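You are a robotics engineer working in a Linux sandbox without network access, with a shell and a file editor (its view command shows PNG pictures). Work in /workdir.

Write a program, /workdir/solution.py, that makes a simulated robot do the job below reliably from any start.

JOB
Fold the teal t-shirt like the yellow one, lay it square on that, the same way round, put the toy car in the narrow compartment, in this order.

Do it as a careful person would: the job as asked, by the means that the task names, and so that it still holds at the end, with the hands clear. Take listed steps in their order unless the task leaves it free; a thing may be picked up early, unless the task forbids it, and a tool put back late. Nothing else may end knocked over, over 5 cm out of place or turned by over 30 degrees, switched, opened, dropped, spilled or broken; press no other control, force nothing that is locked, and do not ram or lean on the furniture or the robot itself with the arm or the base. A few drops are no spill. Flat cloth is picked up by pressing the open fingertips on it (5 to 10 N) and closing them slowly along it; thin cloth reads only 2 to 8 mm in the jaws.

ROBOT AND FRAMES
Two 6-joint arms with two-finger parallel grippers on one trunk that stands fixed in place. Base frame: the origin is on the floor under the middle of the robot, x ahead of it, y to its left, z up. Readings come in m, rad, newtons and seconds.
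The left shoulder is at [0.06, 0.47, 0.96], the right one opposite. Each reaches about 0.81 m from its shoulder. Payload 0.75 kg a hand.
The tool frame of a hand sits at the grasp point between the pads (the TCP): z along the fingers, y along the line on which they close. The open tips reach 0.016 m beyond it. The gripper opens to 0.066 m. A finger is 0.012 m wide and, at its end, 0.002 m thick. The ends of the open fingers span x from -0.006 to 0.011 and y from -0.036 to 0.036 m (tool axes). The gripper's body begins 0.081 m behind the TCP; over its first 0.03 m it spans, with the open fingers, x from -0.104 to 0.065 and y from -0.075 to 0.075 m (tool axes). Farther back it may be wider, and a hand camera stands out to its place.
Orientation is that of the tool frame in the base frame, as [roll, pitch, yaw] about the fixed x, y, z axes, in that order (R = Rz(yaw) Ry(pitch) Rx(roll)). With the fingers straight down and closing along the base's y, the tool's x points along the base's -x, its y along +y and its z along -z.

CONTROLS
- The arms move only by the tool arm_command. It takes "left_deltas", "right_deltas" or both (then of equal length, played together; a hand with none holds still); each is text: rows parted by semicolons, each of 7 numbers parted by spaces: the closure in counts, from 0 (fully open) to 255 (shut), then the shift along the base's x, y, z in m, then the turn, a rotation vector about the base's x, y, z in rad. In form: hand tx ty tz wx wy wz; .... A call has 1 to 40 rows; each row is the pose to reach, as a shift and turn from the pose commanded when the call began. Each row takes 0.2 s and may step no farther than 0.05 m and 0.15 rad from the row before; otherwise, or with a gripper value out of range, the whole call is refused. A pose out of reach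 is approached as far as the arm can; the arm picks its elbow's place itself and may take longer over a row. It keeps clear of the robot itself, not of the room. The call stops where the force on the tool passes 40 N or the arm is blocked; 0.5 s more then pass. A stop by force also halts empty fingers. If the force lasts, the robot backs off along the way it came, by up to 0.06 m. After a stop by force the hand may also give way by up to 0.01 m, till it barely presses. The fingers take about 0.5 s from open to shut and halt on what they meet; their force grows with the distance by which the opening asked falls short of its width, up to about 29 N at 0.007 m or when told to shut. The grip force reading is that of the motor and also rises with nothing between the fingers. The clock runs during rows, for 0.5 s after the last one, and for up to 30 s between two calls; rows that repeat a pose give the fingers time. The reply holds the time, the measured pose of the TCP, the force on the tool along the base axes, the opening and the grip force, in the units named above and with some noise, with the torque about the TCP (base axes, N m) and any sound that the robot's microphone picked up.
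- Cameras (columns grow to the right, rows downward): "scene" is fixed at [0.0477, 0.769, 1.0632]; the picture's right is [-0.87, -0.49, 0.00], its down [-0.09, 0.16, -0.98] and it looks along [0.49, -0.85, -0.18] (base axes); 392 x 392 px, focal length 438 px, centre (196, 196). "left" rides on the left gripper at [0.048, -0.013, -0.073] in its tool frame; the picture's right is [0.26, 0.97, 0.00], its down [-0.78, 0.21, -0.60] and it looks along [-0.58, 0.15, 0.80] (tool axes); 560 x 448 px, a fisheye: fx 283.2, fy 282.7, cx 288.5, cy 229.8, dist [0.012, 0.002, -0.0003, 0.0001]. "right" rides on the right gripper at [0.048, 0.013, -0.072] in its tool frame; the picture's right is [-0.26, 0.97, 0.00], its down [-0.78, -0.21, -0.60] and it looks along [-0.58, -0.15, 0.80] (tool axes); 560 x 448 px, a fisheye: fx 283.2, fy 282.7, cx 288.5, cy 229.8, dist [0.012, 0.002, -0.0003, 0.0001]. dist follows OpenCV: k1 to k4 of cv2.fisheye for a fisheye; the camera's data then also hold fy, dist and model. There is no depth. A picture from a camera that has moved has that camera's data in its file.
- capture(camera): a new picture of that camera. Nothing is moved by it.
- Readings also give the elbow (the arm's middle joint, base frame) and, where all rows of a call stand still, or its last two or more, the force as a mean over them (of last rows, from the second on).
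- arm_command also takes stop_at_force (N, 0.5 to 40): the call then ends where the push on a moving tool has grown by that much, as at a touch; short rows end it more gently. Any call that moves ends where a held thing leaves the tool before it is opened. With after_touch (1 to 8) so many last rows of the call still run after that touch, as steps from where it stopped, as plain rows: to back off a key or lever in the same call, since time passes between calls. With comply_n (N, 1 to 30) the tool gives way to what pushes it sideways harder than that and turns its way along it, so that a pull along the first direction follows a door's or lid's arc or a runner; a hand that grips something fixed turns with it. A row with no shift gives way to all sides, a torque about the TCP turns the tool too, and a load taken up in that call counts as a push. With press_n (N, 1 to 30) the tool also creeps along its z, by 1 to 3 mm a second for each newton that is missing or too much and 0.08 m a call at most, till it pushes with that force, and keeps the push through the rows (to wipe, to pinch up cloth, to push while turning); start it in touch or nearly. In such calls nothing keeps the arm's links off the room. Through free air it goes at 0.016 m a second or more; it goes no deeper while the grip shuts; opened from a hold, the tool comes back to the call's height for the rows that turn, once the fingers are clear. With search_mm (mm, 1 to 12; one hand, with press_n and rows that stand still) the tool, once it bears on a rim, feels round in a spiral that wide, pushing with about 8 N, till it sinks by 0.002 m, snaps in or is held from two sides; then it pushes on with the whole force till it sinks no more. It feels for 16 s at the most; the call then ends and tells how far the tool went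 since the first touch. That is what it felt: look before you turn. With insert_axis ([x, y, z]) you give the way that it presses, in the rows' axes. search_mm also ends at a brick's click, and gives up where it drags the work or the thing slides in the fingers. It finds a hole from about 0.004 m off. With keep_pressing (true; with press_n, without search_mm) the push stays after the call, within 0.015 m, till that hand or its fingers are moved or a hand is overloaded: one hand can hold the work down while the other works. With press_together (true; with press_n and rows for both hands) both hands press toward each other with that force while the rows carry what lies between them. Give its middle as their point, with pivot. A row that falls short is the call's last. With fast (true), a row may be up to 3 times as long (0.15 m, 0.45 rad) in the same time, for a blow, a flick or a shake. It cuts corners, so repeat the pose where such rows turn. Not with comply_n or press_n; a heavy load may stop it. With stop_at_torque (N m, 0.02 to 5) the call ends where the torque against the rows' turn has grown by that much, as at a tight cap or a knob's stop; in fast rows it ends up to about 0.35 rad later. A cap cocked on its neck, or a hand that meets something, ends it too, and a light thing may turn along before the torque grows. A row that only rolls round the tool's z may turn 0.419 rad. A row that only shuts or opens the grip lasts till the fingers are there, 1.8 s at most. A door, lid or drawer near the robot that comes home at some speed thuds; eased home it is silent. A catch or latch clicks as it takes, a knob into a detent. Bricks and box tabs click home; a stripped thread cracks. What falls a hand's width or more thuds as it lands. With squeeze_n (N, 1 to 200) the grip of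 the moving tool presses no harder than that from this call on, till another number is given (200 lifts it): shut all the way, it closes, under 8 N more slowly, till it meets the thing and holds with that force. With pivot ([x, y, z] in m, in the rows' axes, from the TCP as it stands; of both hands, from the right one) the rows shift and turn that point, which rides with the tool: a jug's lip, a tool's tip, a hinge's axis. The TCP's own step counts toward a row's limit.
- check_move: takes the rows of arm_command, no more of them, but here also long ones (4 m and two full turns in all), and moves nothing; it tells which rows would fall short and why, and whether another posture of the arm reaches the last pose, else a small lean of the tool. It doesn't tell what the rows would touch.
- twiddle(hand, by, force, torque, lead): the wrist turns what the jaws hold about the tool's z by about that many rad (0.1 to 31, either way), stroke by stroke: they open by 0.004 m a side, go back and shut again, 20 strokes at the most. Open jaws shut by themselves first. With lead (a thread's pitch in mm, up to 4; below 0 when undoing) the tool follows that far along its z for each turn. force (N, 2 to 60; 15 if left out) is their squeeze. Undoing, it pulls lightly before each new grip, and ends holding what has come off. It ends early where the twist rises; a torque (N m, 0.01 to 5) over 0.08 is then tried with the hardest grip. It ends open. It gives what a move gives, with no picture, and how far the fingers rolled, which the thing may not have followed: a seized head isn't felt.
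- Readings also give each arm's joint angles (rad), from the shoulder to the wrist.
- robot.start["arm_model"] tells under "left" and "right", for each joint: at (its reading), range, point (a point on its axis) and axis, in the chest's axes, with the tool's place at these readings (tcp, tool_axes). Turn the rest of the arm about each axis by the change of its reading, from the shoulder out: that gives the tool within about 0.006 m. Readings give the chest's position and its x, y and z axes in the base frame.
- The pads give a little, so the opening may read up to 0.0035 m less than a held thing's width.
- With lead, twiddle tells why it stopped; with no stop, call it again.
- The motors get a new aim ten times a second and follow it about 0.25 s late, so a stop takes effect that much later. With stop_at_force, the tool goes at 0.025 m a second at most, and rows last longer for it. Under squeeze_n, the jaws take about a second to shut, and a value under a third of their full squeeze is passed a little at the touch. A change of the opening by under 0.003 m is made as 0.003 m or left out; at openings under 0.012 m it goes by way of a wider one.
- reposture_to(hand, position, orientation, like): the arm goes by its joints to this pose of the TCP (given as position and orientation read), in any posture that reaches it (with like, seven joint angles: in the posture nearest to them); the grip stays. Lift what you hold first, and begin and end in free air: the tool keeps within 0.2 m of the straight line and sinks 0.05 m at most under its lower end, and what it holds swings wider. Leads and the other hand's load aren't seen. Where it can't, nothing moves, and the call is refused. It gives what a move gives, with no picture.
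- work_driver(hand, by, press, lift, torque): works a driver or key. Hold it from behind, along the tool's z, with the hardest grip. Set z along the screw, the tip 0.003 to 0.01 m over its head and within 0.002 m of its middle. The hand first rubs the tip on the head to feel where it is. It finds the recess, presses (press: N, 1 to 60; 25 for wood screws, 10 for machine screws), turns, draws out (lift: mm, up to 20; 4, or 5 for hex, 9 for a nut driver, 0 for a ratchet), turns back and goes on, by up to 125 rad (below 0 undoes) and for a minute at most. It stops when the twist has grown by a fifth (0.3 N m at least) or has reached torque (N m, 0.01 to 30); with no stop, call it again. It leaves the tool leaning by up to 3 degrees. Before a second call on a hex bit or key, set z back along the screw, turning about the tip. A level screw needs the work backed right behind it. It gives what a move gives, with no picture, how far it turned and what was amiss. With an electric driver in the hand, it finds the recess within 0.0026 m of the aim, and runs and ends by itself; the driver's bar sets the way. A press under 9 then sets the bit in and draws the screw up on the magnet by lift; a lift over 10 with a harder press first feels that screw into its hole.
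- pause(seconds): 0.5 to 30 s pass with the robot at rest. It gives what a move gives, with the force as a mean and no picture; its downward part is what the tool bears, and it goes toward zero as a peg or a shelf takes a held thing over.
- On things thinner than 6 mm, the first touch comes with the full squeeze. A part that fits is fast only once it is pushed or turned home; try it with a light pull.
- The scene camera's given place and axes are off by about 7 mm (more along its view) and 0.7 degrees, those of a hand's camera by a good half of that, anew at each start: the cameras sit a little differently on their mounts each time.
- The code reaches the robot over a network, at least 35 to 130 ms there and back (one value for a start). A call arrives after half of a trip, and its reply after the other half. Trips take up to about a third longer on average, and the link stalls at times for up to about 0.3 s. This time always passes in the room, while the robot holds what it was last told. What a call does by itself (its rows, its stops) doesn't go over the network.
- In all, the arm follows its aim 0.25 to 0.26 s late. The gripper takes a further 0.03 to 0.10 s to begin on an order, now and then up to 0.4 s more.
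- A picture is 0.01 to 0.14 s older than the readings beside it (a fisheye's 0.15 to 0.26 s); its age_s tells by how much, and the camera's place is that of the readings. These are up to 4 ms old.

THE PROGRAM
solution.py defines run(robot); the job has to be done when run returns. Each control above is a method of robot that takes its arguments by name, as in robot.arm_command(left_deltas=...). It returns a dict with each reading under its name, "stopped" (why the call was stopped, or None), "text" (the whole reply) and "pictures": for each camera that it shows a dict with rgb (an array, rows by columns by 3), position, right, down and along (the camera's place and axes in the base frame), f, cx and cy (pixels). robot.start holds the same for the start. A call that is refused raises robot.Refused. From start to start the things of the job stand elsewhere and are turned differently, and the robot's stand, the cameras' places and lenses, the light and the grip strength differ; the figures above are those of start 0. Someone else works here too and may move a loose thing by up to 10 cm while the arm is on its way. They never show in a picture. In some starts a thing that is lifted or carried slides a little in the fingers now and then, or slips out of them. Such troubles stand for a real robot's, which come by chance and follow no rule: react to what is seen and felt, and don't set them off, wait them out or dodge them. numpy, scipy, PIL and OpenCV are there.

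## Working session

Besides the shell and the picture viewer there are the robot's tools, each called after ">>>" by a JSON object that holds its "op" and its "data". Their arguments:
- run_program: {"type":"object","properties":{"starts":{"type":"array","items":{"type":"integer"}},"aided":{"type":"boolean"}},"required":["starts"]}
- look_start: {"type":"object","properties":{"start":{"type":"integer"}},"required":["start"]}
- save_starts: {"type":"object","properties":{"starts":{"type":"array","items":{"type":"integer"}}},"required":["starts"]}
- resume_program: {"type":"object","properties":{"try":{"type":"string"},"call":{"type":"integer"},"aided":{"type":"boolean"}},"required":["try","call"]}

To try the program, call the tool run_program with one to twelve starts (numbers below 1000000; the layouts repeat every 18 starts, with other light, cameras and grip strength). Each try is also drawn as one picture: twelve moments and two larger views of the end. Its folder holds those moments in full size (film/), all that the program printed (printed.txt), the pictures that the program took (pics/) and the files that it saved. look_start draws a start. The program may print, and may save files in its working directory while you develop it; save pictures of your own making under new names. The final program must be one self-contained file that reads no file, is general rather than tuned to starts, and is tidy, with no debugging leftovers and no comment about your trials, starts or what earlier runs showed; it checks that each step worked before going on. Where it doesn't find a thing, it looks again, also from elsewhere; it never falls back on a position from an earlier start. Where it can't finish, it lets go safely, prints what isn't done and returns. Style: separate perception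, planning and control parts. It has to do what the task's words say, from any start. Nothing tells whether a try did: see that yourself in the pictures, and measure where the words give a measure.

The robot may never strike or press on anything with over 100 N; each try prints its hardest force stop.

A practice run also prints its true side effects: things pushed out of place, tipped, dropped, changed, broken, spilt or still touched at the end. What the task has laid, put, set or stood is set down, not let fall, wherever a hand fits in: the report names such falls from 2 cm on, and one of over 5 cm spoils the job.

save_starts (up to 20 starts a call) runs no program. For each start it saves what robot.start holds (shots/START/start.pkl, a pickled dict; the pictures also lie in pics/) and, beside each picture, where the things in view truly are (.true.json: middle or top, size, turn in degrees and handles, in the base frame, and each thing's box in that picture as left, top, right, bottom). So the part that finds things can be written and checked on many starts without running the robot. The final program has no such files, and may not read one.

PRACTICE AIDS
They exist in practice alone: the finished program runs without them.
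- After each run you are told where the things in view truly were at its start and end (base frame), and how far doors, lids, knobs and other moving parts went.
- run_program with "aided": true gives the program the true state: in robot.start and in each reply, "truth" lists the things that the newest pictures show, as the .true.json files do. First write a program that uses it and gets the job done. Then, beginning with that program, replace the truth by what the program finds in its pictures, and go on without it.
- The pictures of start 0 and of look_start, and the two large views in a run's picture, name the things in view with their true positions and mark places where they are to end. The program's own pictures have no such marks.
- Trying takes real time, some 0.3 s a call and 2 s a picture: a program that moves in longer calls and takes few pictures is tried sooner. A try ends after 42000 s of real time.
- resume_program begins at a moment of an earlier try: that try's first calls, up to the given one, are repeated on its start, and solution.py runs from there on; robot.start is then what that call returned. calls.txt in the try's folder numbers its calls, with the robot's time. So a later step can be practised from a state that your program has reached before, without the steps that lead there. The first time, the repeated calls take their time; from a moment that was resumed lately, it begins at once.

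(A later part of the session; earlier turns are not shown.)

```bash
cd /workdir; cat src/c_planning.py
```

```text
# =====================================================================================
# Planning: poses
# =====================================================================================

HAND_HULL = np.array([(0.065, 0.0, -0.09), (0.0, 0.06, -0.06), (0.0, -0.06, -0.06), (-0.115, 0.0, -0.125),
                      *itertools.product((-0.022, 0.022), (-0.075, 0.075), (-0.097, -0.115))])
CAMERA_PLACE, CLEAR_SIGHT = np.array([0.048, 0.0, -0.089]), np.array([-0.22, 0.0, 1.0])     # in the tool's axes
GOOD_MARGIN = 0.15
NEAREST_X = 0.265       # the hands keep this far from the trunk
SIDES = {"left": 1, "right": -1}
PARKED = {"left": Pose(np.array([0.33, 0.42, 1.05]), tool_axes(0.0)),
          "right": Pose(np.array([0.3, -0.25, 1.0]), tool_axes(rad(30)))}
REST = {h: Pose(np.array([0.36, 0.3 * side, 1.08]), FINGERS_DOWN) for h, side in SIDES.items()}


def raised(pose, height):
    return Pose(pose.tip + UP * height, pose.R)


def backed(pose, distance):
    return Pose(pose.tip - pose.R[:, 2] * distance, pose.R)


def opened(pose, opening):
    """Where the hand must be for its lower finger to stay in place as it opens by so much."""
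    return Pose(pose.tip + pose.R[:, 1] * np.sign(pose.R[2, 1]) * opening / 2, pose.R)


def yaw_of(pose):
    return heading(-perp(pose.R[:2, 1]))


def nearer_way_round(yaw, direction):
    """The yaw or its opposite, whichever is nearer to the direction."""
    return direction + wrap(2 * (yaw - direction)) / 2


def reaching(arm, tip, yaw, toward=None, least=0.0):
    """The pose at `tip` that leans least, toward the arm's bearing unless told otherwise."""
    tip = np.asarray(tip, float)
    toward = arm.bearing(tip) if toward is None else toward
    most = 50 + 400 * np.clip(tip[2] - TABLE_Z - 0.04, 0, 0.15)
    poses = [Pose(tip, tool_axes(yaw, lean, toward)) for lean in np.arange(least, rad(most), rad(2))]
    return max(poses, key=lambda pose: min(arm.margin(pose), GOOD_MARGIN))


def sidelong(arm, tip, yaw, toward, lean=rad(40)):
    """A pose that leans this way, or as nearly so as the arm's reach allows."""
    sense = np.sign(wrap(arm.bearing(tip) - toward))
    poses = [Pose(tip, tool_axes(yaw, lean + min(swing / 2, rad(9)), toward + sense * swing))
             for swing in rad(np.arange(0, 50, 2))]
    return max(poses, key=lambda pose: min(arm.margin(pose), 0.1))


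def pinching(arm, place, yaw, height=0.0):
    """The pose for a pinch: it leans only so that both fingertips stay level."""
    toward = nearer_way_round(yaw, arm.bearing(place))
    R = reaching(arm, above(place, height - 0.012), yaw, toward).R
    return Pose(above(place, height) + 0.006 * np.clip(R[2, 0] / 0.15, -1, 1) * R[:, 0], R)


def scooping(arm, edge, inward, yaw, depth, height, opening):
    """A pose leaning over an edge, its lower fingertip at that depth within the edge and that height."""
    R = sidelong(arm, above(edge + along(inward) * 0.05, 0.015), yaw, nearer_way_round(yaw + np.pi / 2, inward)).R
    return opened(Pose(above(edge + along(inward) * depth, height), R), opening)


def viewing(arm, target, height, yaw):
    """A pose whose camera sees the target from that height, clear of the fingers."""
    poses = []
    for lean in rad(sorted(range(-20, 50, 2), key=abs)):
        R = tool_axes(yaw, lean, arm.bearing(target))
        sight = R @ CLEAR_SIGHT
        poses.append(Pose(above(target, 0.0) + sight * height / sight[2] - R @ CAMERA_PLACE, R))
    return max(poses, key=lambda pose: min(arm.margin(pose), GOOD_MARGIN, arm.radius(pose.tip) - 0.1,
                                           GOOD_MARGIN + pose.tip[0] - NEAREST_X))


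def survey_poses(shift):
    """Poses of both hands whose pictures, taken together, show the table from many sides."""
    plan = [((0.36, 0.30, 1.12), 0, 0, 0), ((0.44, 0.42, 1.05), 60, 0, 0), ((0.42, 0.38, 1.0), 20, 25, -90),
            ((0.40, 0.25, 1.0), -20, 25, 90), ((0.34, 0.2, 0.92), -10, 0, 0), ((0.42, 0.26, 1.10), -80, 0, 0),
            ((0.56, 0.25, 1.08), -150, 22, -25), ((0.52, 0.22, 1.05), -30, 15, -25)]
    return [{h: Pose((np.array(tip) + shift) * [1, side, 1], tool_axes(rad(yaw * side), rad(lean), rad(toward * side)))
             for h, side in SIDES.items()} for tip, yaw, lean, toward in plan]


# =====================================================================================
# Planning: unfolding and folding
# =====================================================================================

Bench = namedtuple("Bench", "near right left")      # the part of the table where the shirt is folded
STRIP_WIDTH, STRIP_LENGTH = 0.161, 0.385
HANGING_END_Z, HANGING_LENGTH = 0.93, 0.41
FIRST_CREASE, STRETCH = 0.1, 0.01


def bench_on(table):
    return Bench(table.near, min(-0.05, table.left - 0.39), table.left)


def ways_through(arms, legs, yaws):
    """Poses for both hands; a leg gives each hand's x, y, height and, unless it is the usual one, yaw."""
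    return {h: [reaching(arms[h], above(leg[i][:2], leg[i][2]), (*leg[i], yaws[i])[3]) for leg in legs]
            for i, h in enumerate(HANDS)}


def corner_to_lift(arm, shirt, bench, attempt):
    """The corner to lift the shirt by: a sleeve's tip if one is known, else near and sharp corners in turn."""
    def usable(corner):
        return (arm.margin(raised(corner_pinch(arm, corner, 0.012), -0.015)) > 0.05
                and corner.place[0] > bench.near + 0.005 and bench.right - 0.03 < corner.place[1] < bench.left)

    corners = sorted(filter(usable, shirt.corners()), key=lambda c: arm.radius(c.place) + (c.sharpness < rad(60)))
    choice = [tip for tip in open_sleeve_tips(shirt) if usable(tip)] + corners
    return choice[attempt % len(choice)] if choice else None


def corner_pinch(arm, corner, depth):
    place = corner.place + depth * corner.inward
    return pinching(arm, place, nearer_way_round(heading(corner.inward), arm.bearing(place)))


def hanging_place(bench):
    return np.array([max(bench.near + 0.14, 0.42), bench.right + 0.17])


def hoisting(arm, start, bench):
    place = hanging_place(bench)
    return [raised(start, 0.04),
            reaching(arm, np.append((start.tip[:2] + place) / 2, 1.1), arm.bearing(place), least=rad(30)),
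            reaching(arm, np.append(place, HANGING_END_Z + HANGING_LENGTH), arm.bearing(place), least=rad(60))]


def round_the_hanging_end(arm, bench):
    """Three poses on an arc round the hanging shirt's end, looking at it."""
    place = hanging_place(bench)
    ways = arm.bearing(place) + rad([45, 0, -40])
    return [Pose(np.append(place + [0, -0.03] - along(way) * 0.18, HANGING_END_Z + 0.04), tool_axes(way, rad(lean)))
            for way, lean in zip(ways, (65, 42, 65))]


def taking_the_end(arm, bench, end):
    """A nearly level approach to the hanging end."""
    poses = [Pose(end, tool_axes(arm.bearing(hanging_place(bench)) - rad(35), rad(lean))) for lean in (78, 70, 62, 54)]
    return max(([backed(pose, distance) for distance in (0.06, 0.02, -0.008)] for pose in poses),
               key=lambda way: min(0.05, *map(arm.margin, way)))


def diagonal_lay(arms, bench, span):
    """Stretch the shirt between the hands, then lay it down while drawing it toward the robot."""
    x, y = np.clip(bench.near + 0.015, 0.27, 0.35), min(bench.right + 0.05, bench.left - 0.41)
    start = hanging_place(bench)[0] + 0.03
    legs = [((start, y + 0.33, 0.5), (start, y + 0.03, 0.26))]
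    legs += [((x + ahead, y + span - 0.02, height), (x + ahead, y, height))
             for ahead, height in ((0.23, 0.335), (0.275, 0.305), (0.195, 0.215), (0.035, 0.06), (0.0, 0.02))]
    return ways_through(arms, legs, rad([-45, 60]))


def setting_down(arm, start, bench):
    """A way that lays cloth, held by one hand, down on the bench."""
    if start.tip[2] < TABLE_Z + 0.06:
        return [Pose(np.maximum(start.tip, [bench.near + 0.02, -1.0, 0.0]), start.R)]
    place = hanging_place(bench)
    out = along(arm.bearing(place))
    legs = [((2 * start.tip[:2] + place) / 3, 0.38), (place, 0.42), (place + 0.05 * out, 0.27), (place - 0.1 * out, 0.03)]
    return [reaching(arm, above(*leg), arm.bearing(place)) for leg in legs]


def shoulder_pinch(arm, shirt, lie, depth):
    """A pinch on the shoulder, beside the collar, where the first fold is to run."""
    points = lie.pattern(shirt.outline)
    top = points[np.abs(points[:, 0] - FIRST_CREASE) < 0.004, 1].max()
    return pinching(arm, lie.table((FIRST_CREASE, top - depth)), lie.angle)


def curtain_lay(arms, bench, held):
    """Lift the shirt by a shoulder and a hem corner and lay it out flat, the held side folded over.

    Gives both hands' ways, and the right hand's further way that turns the hem corner over."""
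    left, right = held["left"].tip, held["right"].tip
    x, y, span = max(bench.near + 0.04, 0.29), bench.right + 0.012, dist(left[:2], right[:2]) + STRETCH
    far, yaws = min(x + 0.44, 0.795), (0.0, rad(65))
    yaw = yaw_of(held["left"])
    legs = [((left[0] - 0.01, left[1], 0.05, yaw), (right[0] + 0.005, right[1] + 0.003, 0.04)),
            ((x + 0.2, y + span - 0.02, 0.26, yaw / 2), (x + 0.08, y, 0.24))]
    for x_left, up_left, x_right, up_right in (
            (far - 0.16, 0.385, far - 0.24, 0.37), (far, 0.368, far - 0.10, 0.345), (x + 0.37, 0.31, x + 0.315, 0.28),
            (x + 0.28, 0.245, x + 0.255, 0.21), (x + 0.15, 0.14, x + 0.13, 0.125),
            (x + 0.02, 0.035, x - 0.005, 0.045), (x, 0.018, x - 0.03, 0.025)):
        apart = np.sqrt(span ** 2 - (x_left - x_right) ** 2 - (up_left - up_right) ** 2)
        legs.append(((x_left, y + apart, up_left), (x_right, y, up_right)))
    turning = [reaching(arms["right"], above((x + ahead, y), height), yaws[1])
               for ahead, height in ((-0.025, 0.042), (0.0, 0.046), (0.02, 0.034), (0.032, 0.017))]
    return ways_through(arms, legs, yaws), turning


def hem_pinch(arm, corner, depth):
    return pinching(arm, corner.place + depth * corner.inward, heading(corner.inward) - np.pi / 2)


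def sleeve_pinch(arm, shirt, lie, depth):
    """A pinch on the sleeve's upper edge near its tip, with the wrist wound up for turning it over."""
    outward = unit(lie.table(SLEEVE_TIP) - lie.table(SHOULDER))
    place = shirt.nearest(lie.table(SLEEVE_TIP) - 0.03 * outward) - depth * perp(outward)
    return pinching(arm, place, min(heading(outward) + np.pi, arm.bearing(place) + rad(160)))


def side_fold(arms, lie, held, crease):
    """Fold the open side over at the crease; the left hand rolls so that the sleeve turns over with it."""
    left, right = (lie.pattern(held[h].tip) for h in HANDS)
    sleeve, hem = left[0] - crease, max(right[0] - crease, 0.043)
    yaws = [yaw_of(held[h]) % (2 * np.pi) for h in HANDS]
    ways = {h: [] for h in HANDS}
    for out, up, up_hem, rolled in ((0.97, 0.2, 0.015, 0.0), (0.6, 0.65, 0.035, 0.25), (0.05, 0.98, 0.048, 0.5),
                                    (-0.4, 0.88, 0.045, 0.75), (-0.75, 0.55, 0.033, 0.95), (-0.97, 0.2, 0.018, 1.0)):
        yaw = yaws[0] + rolled * (lie.angle + rad(30) - yaws[0])
        tip = above(lie.table((crease + out * sleeve, left[1])), up * sleeve)
        ways["left"].append(sidelong(arms["left"], tip, yaw, lie.angle - np.pi / 2, rad(35)) if rolled
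                            else Pose(tip, held["left"].R))
        tip = above(lie.table((right[0] - hem + out * hem, right[1])), up_hem)
        ways["right"].append(reaching(arms["right"], tip, yaws[1]))
    return ways


def strip_swing(arm, bench, strip):
    """Draw the strip round by its hem end, on an arc, till the collar points to the robot."""
    radius, start, end = 0.205, strip.yaw - np.pi, rad(-10)
    first = strip.at((0.085 - strip.size[0] / 2 + radius, 0))
    last = np.array([min(bench.near + 0.311, 0.655), 0.12]) - radius * along(end)
    poses = []
    for share in np.linspace(0, 1, 9):
        angle, pivot = start + share * (end - start), first + min(share / 0.375, 1) * (last - first)
        poses.append(pinching(arm, pivot + radius * along(angle), angle, 0.005))
    return poses


PACKET_Y = 0.125
FLIP_HOLD, CARRY_HOLD = 0.068, 0.072    # how far from the collar the hands hold for the last fold, and for carrying
CARRY_SPAN = 0.11                       # fingertips this close together get the narrower lower half, too
SQUARELY = {"left": 0.0, "right": 0.0}
ASLANT = {"left": rad(10), "right": rad(-30)}       # yaws that keep the hands' bodies away from the box


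def side_scoops(block, edges, slants):
    """For each hand its edge, the heading that leads in from there, and its yaw."""
    return {h: (edge, block.yaw - side * np.pi / 2, block.yaw + slants[h])
            for (h, side), edge in zip(SIDES.items(), edges)}


def collar_flip(arms, bench, strip, held):
    """Draw the strip back, then roll its collar half over the hem half, low, so that the sides stay folded."""
    left, right = (held[h].tip[:2] for h in HANDS)
    start = strip._replace(centre=(left + right) / 2)
    back = strip._replace(centre=np.array([max(bench.near - 0.1, NEAREST_X), PACKET_Y]), yaw=0.0)
    half, end = dist(left, right) / 2 + 0.011, 2 * (PACKET_SIZE[0] - FLIP_HOLD)
    legs = [(start, 0.0, 0.02, 0), (back, 0.015, 0.025, 0), (back, 0.0, 0.06, 45), (back, 0.01, 0.075, 85),
            (back, 0.05, 0.085, 120), (back, end - 0.01, 0.085, 135), (back, end, 0.055, 146),
            (back, end - 0.003, 0.03, 150)]
    return abreast(arms, half, legs, SQUARELY)


def abreast(arms, half, legs, slants):
    """Ways for hands that hold both sides; a leg gives a block, how far ahead in it, the height and the roll."""
    return {h: [sidelong(arms[h], above(block.at((ahead, side * half)), height),
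                         block.yaw + slants[h] + side * rad(roll), block.yaw + slants[h] - side * np.pi / 2)
                for block, ahead, height, roll in legs] for h, side in SIDES.items()}


def carrying(arms, packet, held, pile):
    """Carry the packet onto the pile; its hanging fold is drawn over the divider, which pulls it straight."""
    left, right = (held[h].tip[:2] for h in HANDS)
    hold, top = packet.local((left + right) / 2), pile.top - TABLE_Z
    start, end = packet._replace(centre=packet.at(hold)), pile._replace(centre=pile.at(hold), yaw=pile.yaw + rad(3))
    legs = [(start, 0.0, 0.04, 0), (start, -0.025, 0.11, -10), (start, -0.03, 0.19, -15), (end, -0.09, 0.19, -15),
            (end, -0.08, top + 0.1, -15), (end, -0.04, top + 0.068, -15), (end, -0.003, top + 0.046, -12),
            (end, 0.018, top + 0.034, -5), (end, 0.015, top + 0.024, 0)]
    return abreast(arms, dist(left, right) / 2 + 0.003, legs, ASLANT)


def fetching_pinch(arm, shirt, box, floor_at):
    """A pinch on a stray shirt: well within its outline, near the arm and clear of the box's walls."""
    plan = Plan(TABLE_Z, shirt.outline.min(0) - 0.01, shirt.outline.max(0) + 0.01)
    depth = ndimage.distance_transform_edt(plan.filled(shirt.outline)) * plan.cell
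    places = plan.points[..., :2]
    worth = (np.minimum(np.minimum(depth, 0.04), np.abs(box.distance(places)) - 0.02)
             - 0.1 * np.maximum(arm.radius(places), 0.45))
    place = places[np.unravel_index(np.argmax(np.where(depth > 0, worth, -1)), worth.shape)]
    return pinching(arm, place, arm.bearing(place), floor_at(place))


# =====================================================================================
# Planning: the box and the car
# =====================================================================================

def wall_grip(arm, box, height, twist=0.0):
    """A pose astride the box's end wall."""
    return reaching(arm, above(box.at((-box.size[0] / 2, 0)), height), box.yaw + twist + np.pi / 2)


def wall_twist(box, place):
    """The wall gives in the grip, so a box that is turned on the spot needs the hand to turn farther."""
    on_the_spot = dist(box.centre, place.centre) < 0.04
    return np.clip(2 * wrap(place.yaw - box.yaw), -rad(5), rad(5)) * on_the_spot


def scooping_hull(arm, scoop):
    """The points of a scooping hand that come lower than the box's rim."""
    poses = [scooping(arm, *scoop, depth, 0.0, FULL_OPENING) for depth in (-0.016, 0.02)]
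    points = np.concatenate([pose.tip + HAND_HULL @ pose.R.T for pose in poses])
    return points[points[:, 2] < TABLE_Z + BOX_HEIGHT + 0.005]


def box_for_laying(arms, bench, room, box, pile, scoops):
    """Where the box must stand for both hands to reach the pile, with room to take up the packet."""
    hand = scooping_hull(arms["right"], scoops["right"])

    def worth(place):
        left_side, end_wall = pile.carried(box, place).at((0.045, 0.07)), place.at((-box.size[0] / 2, 0))
        return min(0.735 - arms["left"].radius(left_side), place.distance(hand).min() - 0.005,
                   room.at(place.outline()).min() + 0.005, end_wall[0] - NEAREST_X + 0.025,
                   place.centre[0] - bench.near - 0.045)

    best = max((box._replace(centre=np.array([x, y]), yaw=yaw) for yaw in rad([5, 10, 15, 20])
                for x in np.arange(0.39, 0.47, 0.005) for y in np.arange(-0.26, -0.18, 0.005)), key=worth)
    return box if worth(box) > min(worth(best) - 0.01, 0.0) else best


def box_off_the_bench(bench, box):
    """Where the box leaves the bench free: where it stands, if it does so there."""
    outline = box.outline()
    if outline[outline[:, 0] < bench.near + 0.36, 1].max(initial=-1.0) < bench.right - 0.07:
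        return box
    return box._replace(centre=np.array([max(box.centre[0], bench.near + 0.3), bench.right - 0.08 - box.size[1] / 2]),
                        yaw=0.0)


def passing(*stops):
    """The blocks that the box fills on its way from stop to stop."""
    return [a._replace(centre=a.centre + share * (b.centre - a.centre), yaw=a.yaw + share * wrap(b.yaw - a.yaw))
            for a, b in zip(stops, stops[1:]) for share in np.linspace(0, 1, 6)]


def folding_space(bench):
    return Block(np.array([bench.near + 0.25, (bench.left + bench.right - 0.04) / 2]), 0.0,
                 np.array([0.6, bench.left - bench.right + 0.04]), TABLE_Z)


def scooping_space(arms, packet, scoops):
    """The packet, and the space that the hands need beside it."""
    return [packet] + [block_around(np.r_[scooping_hull(arms[h], scoops[h])[:, :2], [scoops[h][0]]], TABLE_Z)
                       for h in HANDS]


def free_place(bench, room, needed, car, cost):
    """The car at a roomy place off the blocks that are needed; `cost` ranks equally roomy places."""
    def clearance(places):
        return np.min([block.distance(places) for block in needed]
                      + [room.at(places) - 0.012, places[:, 0] - bench.near, bench.left - places[:, 1] - 0.02], 0)

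    places = room.plan.points[..., :2].reshape(-1, 2)
    place = places[np.argmax(np.minimum(clearance(places), 0.06) - cost(places))]
    return max((car._replace(centre=place, yaw=yaw) for yaw in rad([90, 120, 60, 30, 150, 0])),
               key=lambda parked: min(clearance(parked.outline()).min(), 0.03))


def parking_place(arms, bench, room, needed, car):
    """Where the car can wait: near it and, if may be, within the right hand's reach."""
    def cost(places):
        left, right = (np.abs(arms[h].radius(places) - 0.39) < 0.17 for h in HANDS)
        return 0.02 * np.linalg.norm(places - car.centre, axis=1) + np.where(right, 0, np.where(left, 0.015, 1))

    return free_place(bench, room, needed, car, cost)


def handover_place(arms, bench, room, needed, car):
    """Where one hand can leave the car for the other; only the left one may have to lean there."""
    left, right = (arms[h].radius for h in HANDS)
    car = free_place(bench, room, needed, car, lambda places: 0.4 * np.maximum(left(places) - 0.05, right(places)))
    return car._replace(yaw=arms["left"].bearing(car.centre))


CAR_GRIP = 0.015        # the fingertips' height over the car's underside
CAR_CLEARANCE, CAR_REACH = 0.015, 0.66


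def car_grip(arm, car):
    """A pose astride the middle of the car's body."""
    return reaching(arm, np.append(car.centre, car.top - CAR_HEIGHT + CAR_GRIP),
                    nearer_way_round(car.yaw, arm.bearing(car.centre) + rad(20)))


def car_set_down(arm, car, width):
    """Where to let go of the car; fingers that hold it by its wheels fit only into the compartment's top."""
    in_the_box = car.top > TABLE_Z + CAR_HEIGHT + COMPARTMENT_FLOOR / 2
    return raised(car_grip(arm, car), max((width - 0.031) * in_the_box, -0.002))


def car_way(arm, obstacles, car, goal):
    """Carry the car low, and lift it only over what stands in its way."""
    start, end = car_grip(arm, car), car_grip(arm, goal)
    poses = [between(start, end, share) for share in np.linspace(0, 1, 31)]
    low = min(start.tip[2], end.tip[2])
    heights = np.array([max([low] + [block.top + CAR_GRIP for block in obstacles if block.distance(pose.tip) < 0.045])
                        for pose in poses])
    over = np.nonzero(heights > low)[0]
    first, last = (max(over[0] - 1, 0), min(over[-1] + 1, 30)) if len(over) else (0, 30)
    legs = [(0, heights[0]), (first, heights[0]), (first, heights.max()), (last, heights.max()), (last, heights[-1]),
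            (30, heights[-1])]
    return [Pose(np.append(poses[i].tip[:2], z + CAR_CLEARANCE), poses[i].R) for i, z in dict.fromkeys(legs)]
```

```bash
cd /workdir; cat src/b3_shirt.py src/d_control.py
```

```text
# =====================================================================================
# Perception: the teal shirt
# =====================================================================================

Corner = namedtuple("Corner", "place inward sharpness")


class Shirt(namedtuple("Shirt", "outline z star whole views")):
    """The lying shirt: its outline (counter-clockwise, a point every 2 mm) and that line's height, the middle of
    its print if that shows, whether all of the outline was in sight, and the pictures that it was found in."""

    def block(self, direction):
        return block_around(self.outline, TABLE_Z).facing(direction)

    def fill(self):
        """The share of its block that it covers."""
        return cv2.contourArea(np.float32(self.outline)) / np.prod(self.block(0.0).size)

    def corners(self, side=0.03):
        """The outline's jutting corners; `sharpness` is the angle by which the outline turns there."""
        steps, outline = int(side / 0.002), self.outline
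        before, after = outline - np.roll(outline, steps, 0), np.roll(outline, -steps, 0) - outline
        turn = wrap(np.arctan2(after[:, 1], after[:, 0]) - np.arctan2(before[:, 1], before[:, 0]))
        peaks = (turn == ndimage.maximum_filter1d(turn, 2 * steps, mode="wrap")) & (turn > rad(30))
        return [Corner(outline[i], unit(unit(after[i]) - unit(before[i])), turn[i]) for i in np.nonzero(peaks)[0]]

    def corner_near(self, place):
        near = [c for c in self.corners(0.024) if c.sharpness > rad(45) and dist(c.place, place) < 0.035]
        return min(near, key=lambda c: dist(c.place, place), default=None)

    def nearest(self, place):
        return self.outline[np.argmin(np.linalg.norm(self.outline - place, axis=1))]

    def sides(self, block, ahead):
        """Its left and its right edge, so far ahead of the middle of its block."""
        local = block.local(self.outline)
        across = local[np.abs(local[:, 0] - ahead) < 0.005, 1]
        return block.at([(ahead, across.max()), (ahead, across.min())])


def find_shirt(views, height):
    """The shirt whose edges lie at this height over the table, or None."""
    z = TABLE_Z + height
    plan = Plan(z, (0.1, -0.55), (0.95, 0.7), 0.002)
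    share, seen = plan.blend(views, lambda view: coloured(view, "teal"))
    outlines = plan.patches(cv2.morphologyEx((share > 0.7).astype(np.uint8), cv2.MORPH_CLOSE, disc(2)), 0.006)
    if not outlines:
        return None
    outline = outlines[0] if cv2.contourArea(np.float32(outlines[0]), True) > 0 else outlines[0][::-1]
    outline = ndimage.gaussian_filter1d(outline, 1.0, axis=0, mode="wrap")
    run = np.r_[0, np.cumsum(np.linalg.norm(np.roll(outline, -1, 0) - outline, axis=1))]
    outline = np.c_[tuple(np.interp(np.arange(0, run[-1], 0.002), run[:-1], line, period=run[-1])
                          for line in outline.T)]
    rim = cv2.dilate(plan.filled(outline), disc(4)) - cv2.erode(plan.filled(outline), disc(1))
    return Shirt(outline, z, star_centre(views, outline, z), bool(seen[rim > 0].all()), list(views))


PACKET_SIZE, STAR_TO_COLLAR, CREASE_LENGTH = np.array([0.195, 0.18]), 0.111, 0.04


def creased_area(shirt, packet):
    """The area of the dark creases on the folded shirt's chest, in the view that shows most of it."""
    plan = Plan(shirt.z, packet.centre - 0.15, packet.centre + 0.15, 0.001)
    chest = cv2.erode(plan.filled(shirt.outline), disc(14)) > 0
    chest &= packet.local(plan.points)[..., 0] < packet.local(shirt.star)[0] + 0.048
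    cloths = [plan.blend([view], lambda view: coloured(view, "teal"))[0] > 0.5 for view in shirt.views]
    best = np.argmax([cloth[chest].sum() for cloth in cloths])
    cloth = cv2.erode(cloths[best].astype(np.uint8), disc(3)) > 0
    light = plan.blend([shirt.views[best]], lambda view: view.rgb[..., 1])[0]
    light = np.log(cv2.GaussianBlur(light.astype(np.float32), (0, 0), 1.3) + 4)
    dark = cv2.morphologyEx(np.where(cloth, light, np.median(light[cloth])), cv2.MORPH_BLACKHAT, disc(6))
    return np.sum(dark[cloth & chest] > 0.14) * plan.cell ** 2


def sticking_out(shirt, packet):
    """How far a part juts from either side of the folded shirt."""
    edges = np.abs([packet.local(shirt.sides(packet, share * packet.size[0]))[:, 1]
                    for share in np.linspace(-0.45, 0.45, 19)])
    return (edges.max(0) - np.percentile(edges, 65, axis=0)).max()


def packet_fault(shirt, packet, leeway):
    """What keeps the folded shirt from being neat, or None."""
    if shirt.star is None:
        return "its front is not on top"
    star = packet.local(shirt.star)
    faults = {"it is not of the yellow one's size": np.abs(packet.size - PACKET_SIZE).max() - 0.02,
              "its collar is tucked in": star[0] + STAR_TO_COLLAR - packet.size[0] / 2 - 0.015,
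              "its collar is off the middle": abs(star[1]) - 0.02,
              "a part of it sticks out": sticking_out(shirt, packet) - 0.014,
              "it is creased": creased_area(shirt, packet) / CREASE_LENGTH - 0.006}
    worst = max(faults, key=faults.get)
    return worst if faults[worst] > leeway else None


def hanging_ends(views, holder):
    """The ends of the hanging shirt, the lowest first: for each, its middle 2 cm above its tip."""
    offsets = np.arange(-0.14, 0.141, 0.004)
    heights = np.arange(holder[2] - 0.5, holder[2] - 0.15, 0.004)
    space = np.stack(np.meshgrid(holder[0] + offsets, holder[1] + offsets, heights, indexing="ij"), -1)
    possible, witnesses = np.ones(space.shape[:3], bool), np.zeros(space.shape[:3])
    for view in views:
        pixels = view.project(space.reshape(-1, len(heights), 3))
        teal = cv2.dilate(coloured(view, "teal").astype(np.uint8), disc(1))
        teal, seen = (sample(image, pixels).reshape(possible.shape) > 0.5 for image in (teal, ~view.hidden))
        possible &= teal | ~seen
        witnesses += teal
    labels, count = ndimage.label(possible & (witnesses >= 2))
    if not count:
        return []
    cloth = labels == 1 + np.argmax(np.bincount(labels.ravel())[1:])
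    underside = np.where(cloth.any(2), cloth.argmax(2), len(heights))
    ends = []
    for level in range(underside.min(), underside.min() + 12):
        lobes = ndimage.label(underside <= level + 5, np.ones((3, 3)))[0]
        for lobe in np.unique(lobes[underside == level]):
            if underside[lobes == lobe].min() == level:
                ends.append(np.append(space[lobes == lobe, 0, :2].mean(0), heights[0] + 0.004 * level + 0.016))
    return ends


# The shirt's pattern: across from its middle line, and up from its hem.
HEM_CORNER, ARMPIT, SLEEVE_TIP, SHOULDER = np.array([(0.135, 0.0), (0.146, 0.217), (0.231, 0.272), (0.128, 0.332)])
SLEEVE = [ARMPIT, (0.182, 0.202), SLEEVE_TIP, SHOULDER]
COLLAR = [(0.056, 0.368), (0.05, 0.376), (0.025, 0.364), (0.0, 0.362)]
MIRROR = np.array([-1.0, 1.0])


def stitched(corners):
    """Points every 6 mm along a line through the corners."""
    corners = np.array(corners, float)
    return np.concatenate([np.linspace(a, b, int(dist(a, b) / 0.006) + 1, endpoint=False)
                           for a, b in zip(corners, corners[1:])])


OPEN_SLEEVE = stitched([(0.144, 0.18)] + SLEEVE + COLLAR[:1])
OPEN_SIDE = stitched([(0.0, 0.0), HEM_CORNER] + SLEEVE + COLLAR)
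OPEN_TOP = stitched([(0.142, 0.14)] + SLEEVE + COLLAR + [MIRROR * p for p in COLLAR[-2::-1] + [SHOULDER]])


class Lie(namedtuple("Lie", "origin angle fit")):
    """How the pattern lies on the table, and the share of it that the outline bears out."""

    def axes(self):
        return np.array([along(self.angle), perp(along(self.angle))])

    def table(self, points):
        return self.origin + np.asarray(points) @ self.axes()

    def pattern(self, places):
        return (np.asarray(places)[..., :2] - self.origin) @ self.axes().T


def fit_pattern(shirt, part, tip=SLEEVE_TIP):
    """Where a part of the pattern fits the shirt's outline best; `tip` is a corner of that part."""
    tree = cKDTree(shirt.outline)

    def gaps(x):
        return tree.query(Lie(x[:2], x[2], 0).table(part))[0]

    tries = [np.append(corner.place - Lie(0.0, angle, 0).table(tip), angle)
             for corner in shirt.corners() for angle in rad(np.arange(0, 360, 6))]
    tries.sort(key=lambda x: np.minimum(gaps(x), 0.025).sum())
    fits = [minimize(lambda x: np.log1p((gaps(x) / 0.005) ** 2).sum(), x, method="Nelder-Mead",
                     options={"initial_simplex": x + np.r_[np.zeros((1, 3)), np.diag([0.01, 0.01, 0.06])],
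                              "xatol": 3e-4, "fatol": 0.1}) for x in tries[:4]]
    if not fits:
        return Lie(np.zeros(2), 0.0, 0.0)
    x = min(fits, key=lambda fit: fit.fun).x
    return Lie(x[:2], wrap(x[2]), float(np.mean(gaps(x) < 0.012)))


def open_sleeve_tips(shirt):
    """The corners that are the tips of sleeves lying flat, that of the shirt's own right sleeve first."""
    tips = []
    for side in (np.ones(2), MIRROR) if shirt.star is None else (MIRROR, np.ones(2)):
        lie = fit_pattern(shirt, OPEN_SLEEVE * side, SLEEVE_TIP * side)
        if lie.fit > 0.95:
            tips.append(shirt.corner_near(lie.table(SLEEVE_TIP * side)))
    return [tip for tip in tips if tip]


def folded_edge(shirt, lie):
    """How far from the middle line the side opposite the open one ends, from the hem to the shoulder."""
    points = lie.pattern(shirt.outline)
    return np.array([-points[np.abs(points[:, 1] - up) < 0.004, 0].min(initial=0.0)
                     for up in np.linspace(0.03, 0.32, 16)])
# =====================================================================================
# Control: moving
# =====================================================================================

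ROW_SHIFT, ROW_TURN, ROWS_PER_CALL = 0.048, 0.145, 40
SHUT, EMPTY_WIDTH, TWO_LAYERS = 0.0, 0.0007, 0.0016


def rows_needed(a, b, shift=ROW_SHIFT, turn=ROW_TURN):
    travel = max(dist(a.tip, b.tip), dist(tcp(a), tcp(b)))
    return int(max(np.ceil(travel / shift), np.ceil(np.linalg.norm(rotvec(b.R @ a.R.T)) / turn), 1))


def tcp(pose):
    return pose.tip - TIP * pose.R[:, 2]


def row_text(origin, rows):
    lines = []
    for pose, opening in rows:
        closure = int(round(255 * np.clip(1 - opening / FULL_OPENING, 0, 1)))
        change = np.r_[tcp(pose) - tcp(origin), rotvec(pose.R @ origin.R.T)]
        lines.append(f"{closure} " + " ".join(f"{x:.5f}" for x in change))
    return "; ".join(lines)


def early_end(reply):
    """Why a call ended before its last row was done, or None."""
    return reply["stopped"] or next((line for line in reply["text"].splitlines() if "out of reach" in line), None)


def listed(ways):
    return {h: [way] if isinstance(way, Pose) else list(way) for h, way in ways.items()}


class Body:
    """Moves the hands in true coordinates, and keeps the newest readings."""

    def __init__(self, robot):
        self.robot = robot
        chest = np.array(robot.start["chest position"])
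        self.arms = {h: Arm(robot.start["arm_model"][h], chest) for h in HANDS}
        self.take(robot.start)
        self.opening = {h: FULL_OPENING for h in HANDS}
        self.holding = {h: False for h in HANDS}
        self.sent, self.aim, self.lag, self.adrift = {}, {}, {}, True
        for hand in HANDS:
            self.restart(hand)

    def take(self, reply):
        self.read, self.width = {}, {}
        for hand in HANDS:
            R = Rotation.from_euler("xyz", reply[hand + "_orientation"]).as_matrix()
            self.read[hand] = Pose(np.array(reply[hand + "_position"]) + TIP * R[:, 2], R)
            self.width[hand] = reply[hand + "_width"]

    def restart(self, hand):
        """Go on from the measured pose, which is roughly the robot's command after a stop."""
        self.sent[hand], self.aim[hand] = self.read[hand], self.pose(hand)
        self.lag[hand], self.adrift = np.zeros(6), True

    def rest(self):
        """Send both hands to their resting poses, which makes the commanded poses known exactly."""
        for hand, pose in REST.items():
            self.take(self.robot.reposture_to(
                hand=hand, position=tcp(pose).tolist(), like=np.insert(self.arms[hand].inverse(pose), 2, 0).tolist(),
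                orientation=Rotation.from_matrix(pose.R).as_euler("xyz").tolist()))
            self.restart(hand)
            self.sent[hand] = pose
        self.adrift = False

    def pose(self, hand):
        return self.arms[hand].true_pose(self.read[hand])

    def held(self):
        """Where the fingertips truly are, with the axes that they were sent to."""
        return {h: Pose(self.pose(h).tip, self.aim[h].R) for h in HANDS}

    def look(self, *hands, wait=0.5):
        """Pictures from these hands' cameras, once all has come to rest."""
        self.take(self.robot.pause(seconds=wait))
        self.check_holds()
        return [View(self.robot.capture(camera=h)["pictures"][h], self.arms[h], self.read[h]) for h in hands]

    def commands(self, hand, path):
        """The poses to command for a true path: joint errors, friction and limits are allowed for."""
        arm, lag, poses = self.arms[hand], self.lag[hand], []
        before = arm.inverse(self.aim[hand])
        for pose in path:
            q = arm.inverse(pose)
            lifting = np.array([0.004, 0.0042 * abs(arm.gravity_torque(q)[1]), 0.014, 0.004, 0.005, 0.005])
            lowering = np.array([0.004, 0.0, 0.002, 0.004, 0.003, 0.005])
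            lag = np.clip(lag + 4 * (q - before), -lifting, lowering)
            command = np.clip(q - arm.joint_error(q) + lag, *(arm.limits + [0.02, -0.02]).T)
            poses.append((arm.forward(command), lag))
            before = q
        return poses

    def play(self, paths, openings=None):
        """Run equally long true paths, one for each hand named, with one opening or one for each pose."""
        count = max(map(len, paths.values()), default=0)
        done, stops = 0, 0
        while done < count:
            commands = {h: self.commands(h, paths[h][done:]) for h in paths}
            rows, index, last = {h: [] for h in paths}, [], dict(self.sent)
            for i in range(count - done):
                parts = max(rows_needed(last[h], commands[h][i][0]) for h in paths)
                if index and len(index) + parts > ROWS_PER_CALL:
                    break
                for h in paths:
                    opening = self.opening[h] if openings is None else np.broadcast_to(openings, count)[done + i]
                    rows[h] += [(between(last[h], commands[h][i][0], (k + 1) / parts), opening) for k in range(parts)]
                    last[h] = commands[h][i][0]
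                index += [i] * parts
            reply = self.robot.arm_command(**{h + "_deltas": row_text(self.sent[h], rows[h]) for h in paths})
            self.take(reply)
            trouble = early_end(reply)
            row = re.search(r"row (\d+)", trouble or "")
            row = min(int(row[1]), len(index)) - 1 if row else -1
            for h in paths:
                self.sent[h], self.lag[h] = commands[h][index[row]]
                self.aim[h], self.opening[h] = paths[h][done + index[row]], rows[h][row][1]
                if reply["stopped"] or h in (trouble or ""):
                    self.restart(h)
            self.check_holds(trouble if "left the tool" in (trouble or "") else "")
            done, stops = done + index[row] + 1, stops + bool(trouble)
            if stops > 2:
                raise Failure("an arm is held up: " + trouble)

    def check_holds(self, slip=""):
        lost = [h for h in HANDS if self.holding[h] and (self.width[h] < EMPTY_WIDTH or h + " hand" in slip)]
        for hand in lost:
            self.holding[hand] = False
        if lost:
            raise Failure(f"the {' and the '.join(lost)} hand lost its hold")

    def check_reach(self, hand, pose):
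        if self.arms[hand].margin(pose) < -0.05:
            raise Failure(f"the {hand} arm does not reach {np.round(pose.tip, 2)}")

    def lines(self, starts, ways, step, turn):
        """Paths along straight lines through the poses, the hands going leg by leg together."""
        paths, at = {h: [] for h in ways}, dict(starts)
        for leg in zip(*ways.values()):
            ends = dict(zip(ways, leg))
            for h, end in ends.items():
                self.check_reach(h, end)
            count = max(rows_needed(at[h], ends[h], step, turn) for h in ways)
            for h in ways:
                paths[h] += [between(at[h], ends[h], (i + 1) / count) for i in range(count)]
            at.update(ends)
        return paths

    def move(self, step=0.028, turn=0.1, opening=None, **ways):
        """Move the hands named along straight lines through their poses."""
        self.play(self.lines(self.aim, listed(ways), step, turn), opening)

    def travel(self, opening=None, step=0.025, **ways):
        """Move the hands named to their first poses by turning each joint evenly, then on along lines."""
        ways, spans, count = listed(ways), {}, 1
        for h, (end, *_) in ways.items():
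            self.check_reach(h, end)
            spans[h] = self.arms[h].inverse(self.aim[h]), self.arms[h].inverse(end)
            coarse = [self.arms[h].forward(q) for q in np.linspace(*spans[h], 7)]
            count = max(count, *(rows_needed(a, b, 0.04 / 6, 0.125 / 6) for a, b in zip(coarse, coarse[1:])))
        onward = self.lines({h: way[0] for h, way in ways.items()}, {h: way[1:] for h, way in ways.items()}, step, 0.1)
        paths = {h: [self.arms[h].forward(q) for q in np.linspace(*spans[h], count + 1)[1:]] + onward[h] for h in ways}
        self.play(paths, opening)

    def set_opening(self, hands, opening, rows=1):
        """Open or shut the fingers where they are."""
        ramp = np.linspace(max((self.opening[h] for h in hands), default=0), opening, rows + 1)[1:]
        self.holding.update({h: False for h in hands})
        self.play({h: [raised(self.aim[h], 0.0002 * (i % 2 - 1)) for i in range(rows + 1)] for h in hands},
                  [*ramp, opening])
        self.holding.update({h: opening == SHUT and self.width[h] > EMPTY_WIDTH for h in hands})


# =====================================================================================
# Control: taking hold and letting go
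# =====================================================================================

class Hands(Body):
    """The ways in which the hands take hold of things."""

    def make_room_for(self, hand):
        """Park the other hand, unless it holds something."""
        other = HANDS[1 - HANDS.index(hand)]
        if not self.holding[other] and dist(self.aim[other].tip, PARKED[other].tip) > 0.01:
            self.travel(FULL_OPENING, **{other: PARKED[other]})

    def pressing(self, hand, pose, force):
        """The pose to aim at for the soft arm to press at `pose` with about this force."""
        return raised(pose, -force * self.arms[hand].radius(pose.tip) ** 2 / 310)

    def corrected(self, hand, pose):
        """The pose to aim at for the hand to get to `pose`, given how far it is off its aim now."""
        return Pose(pose.tip - self.pose(hand).tip + self.aim[hand].tip, pose.R)

    def pinch(self, hand, plan, opening=0.024, least=EMPTY_WIDTH):
        """Pinch up flat cloth, if may be to the `least` thickness; plan(extra) is so much farther from its edge."""
        arm = self.arms[hand]
        for extra, wanted in ((0.0, least), (0.004, least), (0.009, EMPTY_WIDTH)):
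            pose = plan(extra)
            self.travel(opening + 2 * extra, **{hand: [raised(pose, 0.075 if extra else 0.12), raised(pose, 0.025)]})
            creep = np.append(along(arm.bearing(pose.tip)) * 0.02 * max(arm.radius(pose.tip) - 0.4, 0), -0.002)
            self.move(0.009, **{hand: self.pressing(hand, self.corrected(hand, Pose(pose.tip - creep, pose.R)), 7)})
            self.set_opening([hand], SHUT, 5)
            if self.width[hand] > wanted:
                return
            self.release([hand], opening, 0.05)
        raise Failure("the cloth was not caught")

    def scoop(self, edges, opening, depth=0.022):
        """Slide the lower fingers under these edges and shut on all their layers."""
        table = {h: 0.0 for h in edges}

        def poses(*places):
            return {h: [scooping(self.arms[h], *edges[h], within, table[h] + height, width)
                        for within, height, width in places] for h in edges}

        self.travel(opening, **poses((-0.02, 0.14, opening), (-0.018, 0.03, opening)))
        self.move(0.006, **poses((-0.014, -0.002, opening)))
        table = {h: self.pose(h).tip[2] - level[0].tip[2] for h, level in poses((0.0, 0.0, opening)).items()}
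        if self.adrift or max(table.values()) > 0.015:
            raise Failure("a hand has come down on something")
        self.move(0.01, **poses((-0.014, 0.0, opening), (depth, 0.002, opening)))
        widths = [*np.linspace(opening, SHUT, 6)[1:], SHUT, SHUT]
        self.play(poses(*((depth, 0.003 + 0.0007 * i, w) for i, w in enumerate(widths[1:] + [SHUT]))), widths)
        self.holding.update({h: self.width[h] > EMPTY_WIDTH for h in edges})
        if not all(self.holding[h] for h in edges):
            raise Failure("the cloth's edge was not caught")

    def drag(self, hand, poses):
        """Draw cloth along under the open fingertips."""
        self.travel(FULL_OPENING, **{hand: [raised(poses[0], 0.12), raised(poses[0], 0.04)]})
        self.move(0.015, **{hand: self.pressing(hand, poses[0], 4)})
        self.move(0.02, 0.07, **{hand: [self.pressing(hand, pose, 4) for pose in poses[1:]]})
        self.move(**{hand: raised(poses[-1], 0.1)})

    def release(self, hands, opening=0.025, up=0.1):
        self.set_opening(hands, opening)
        self.move(**{h: reaching(self.arms[h], self.aim[h].tip + UP * up, yaw_of(self.aim[h]))
                     if self.arms[h].margin(raised(self.aim[h], up)) < 0.05 else raised(self.aim[h], up) for h in hands})

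    def withdraw(self, opening):
        """Open both hands, the lower fingers staying where they are, and draw them out from under the cloth."""
        widths = [*np.linspace(max(self.width.values()), opening, 5)[1:], opening]
        self.holding.update({h: False for h in HANDS})
        self.play({h: [opened(self.aim[h], width - self.width[h]) for width in widths] for h in HANDS}, widths)
        self.move(0.018, **{h: [backed(self.aim[h], 0.06), raised(backed(self.aim[h], 0.06), 0.08)] for h in HANDS})
```

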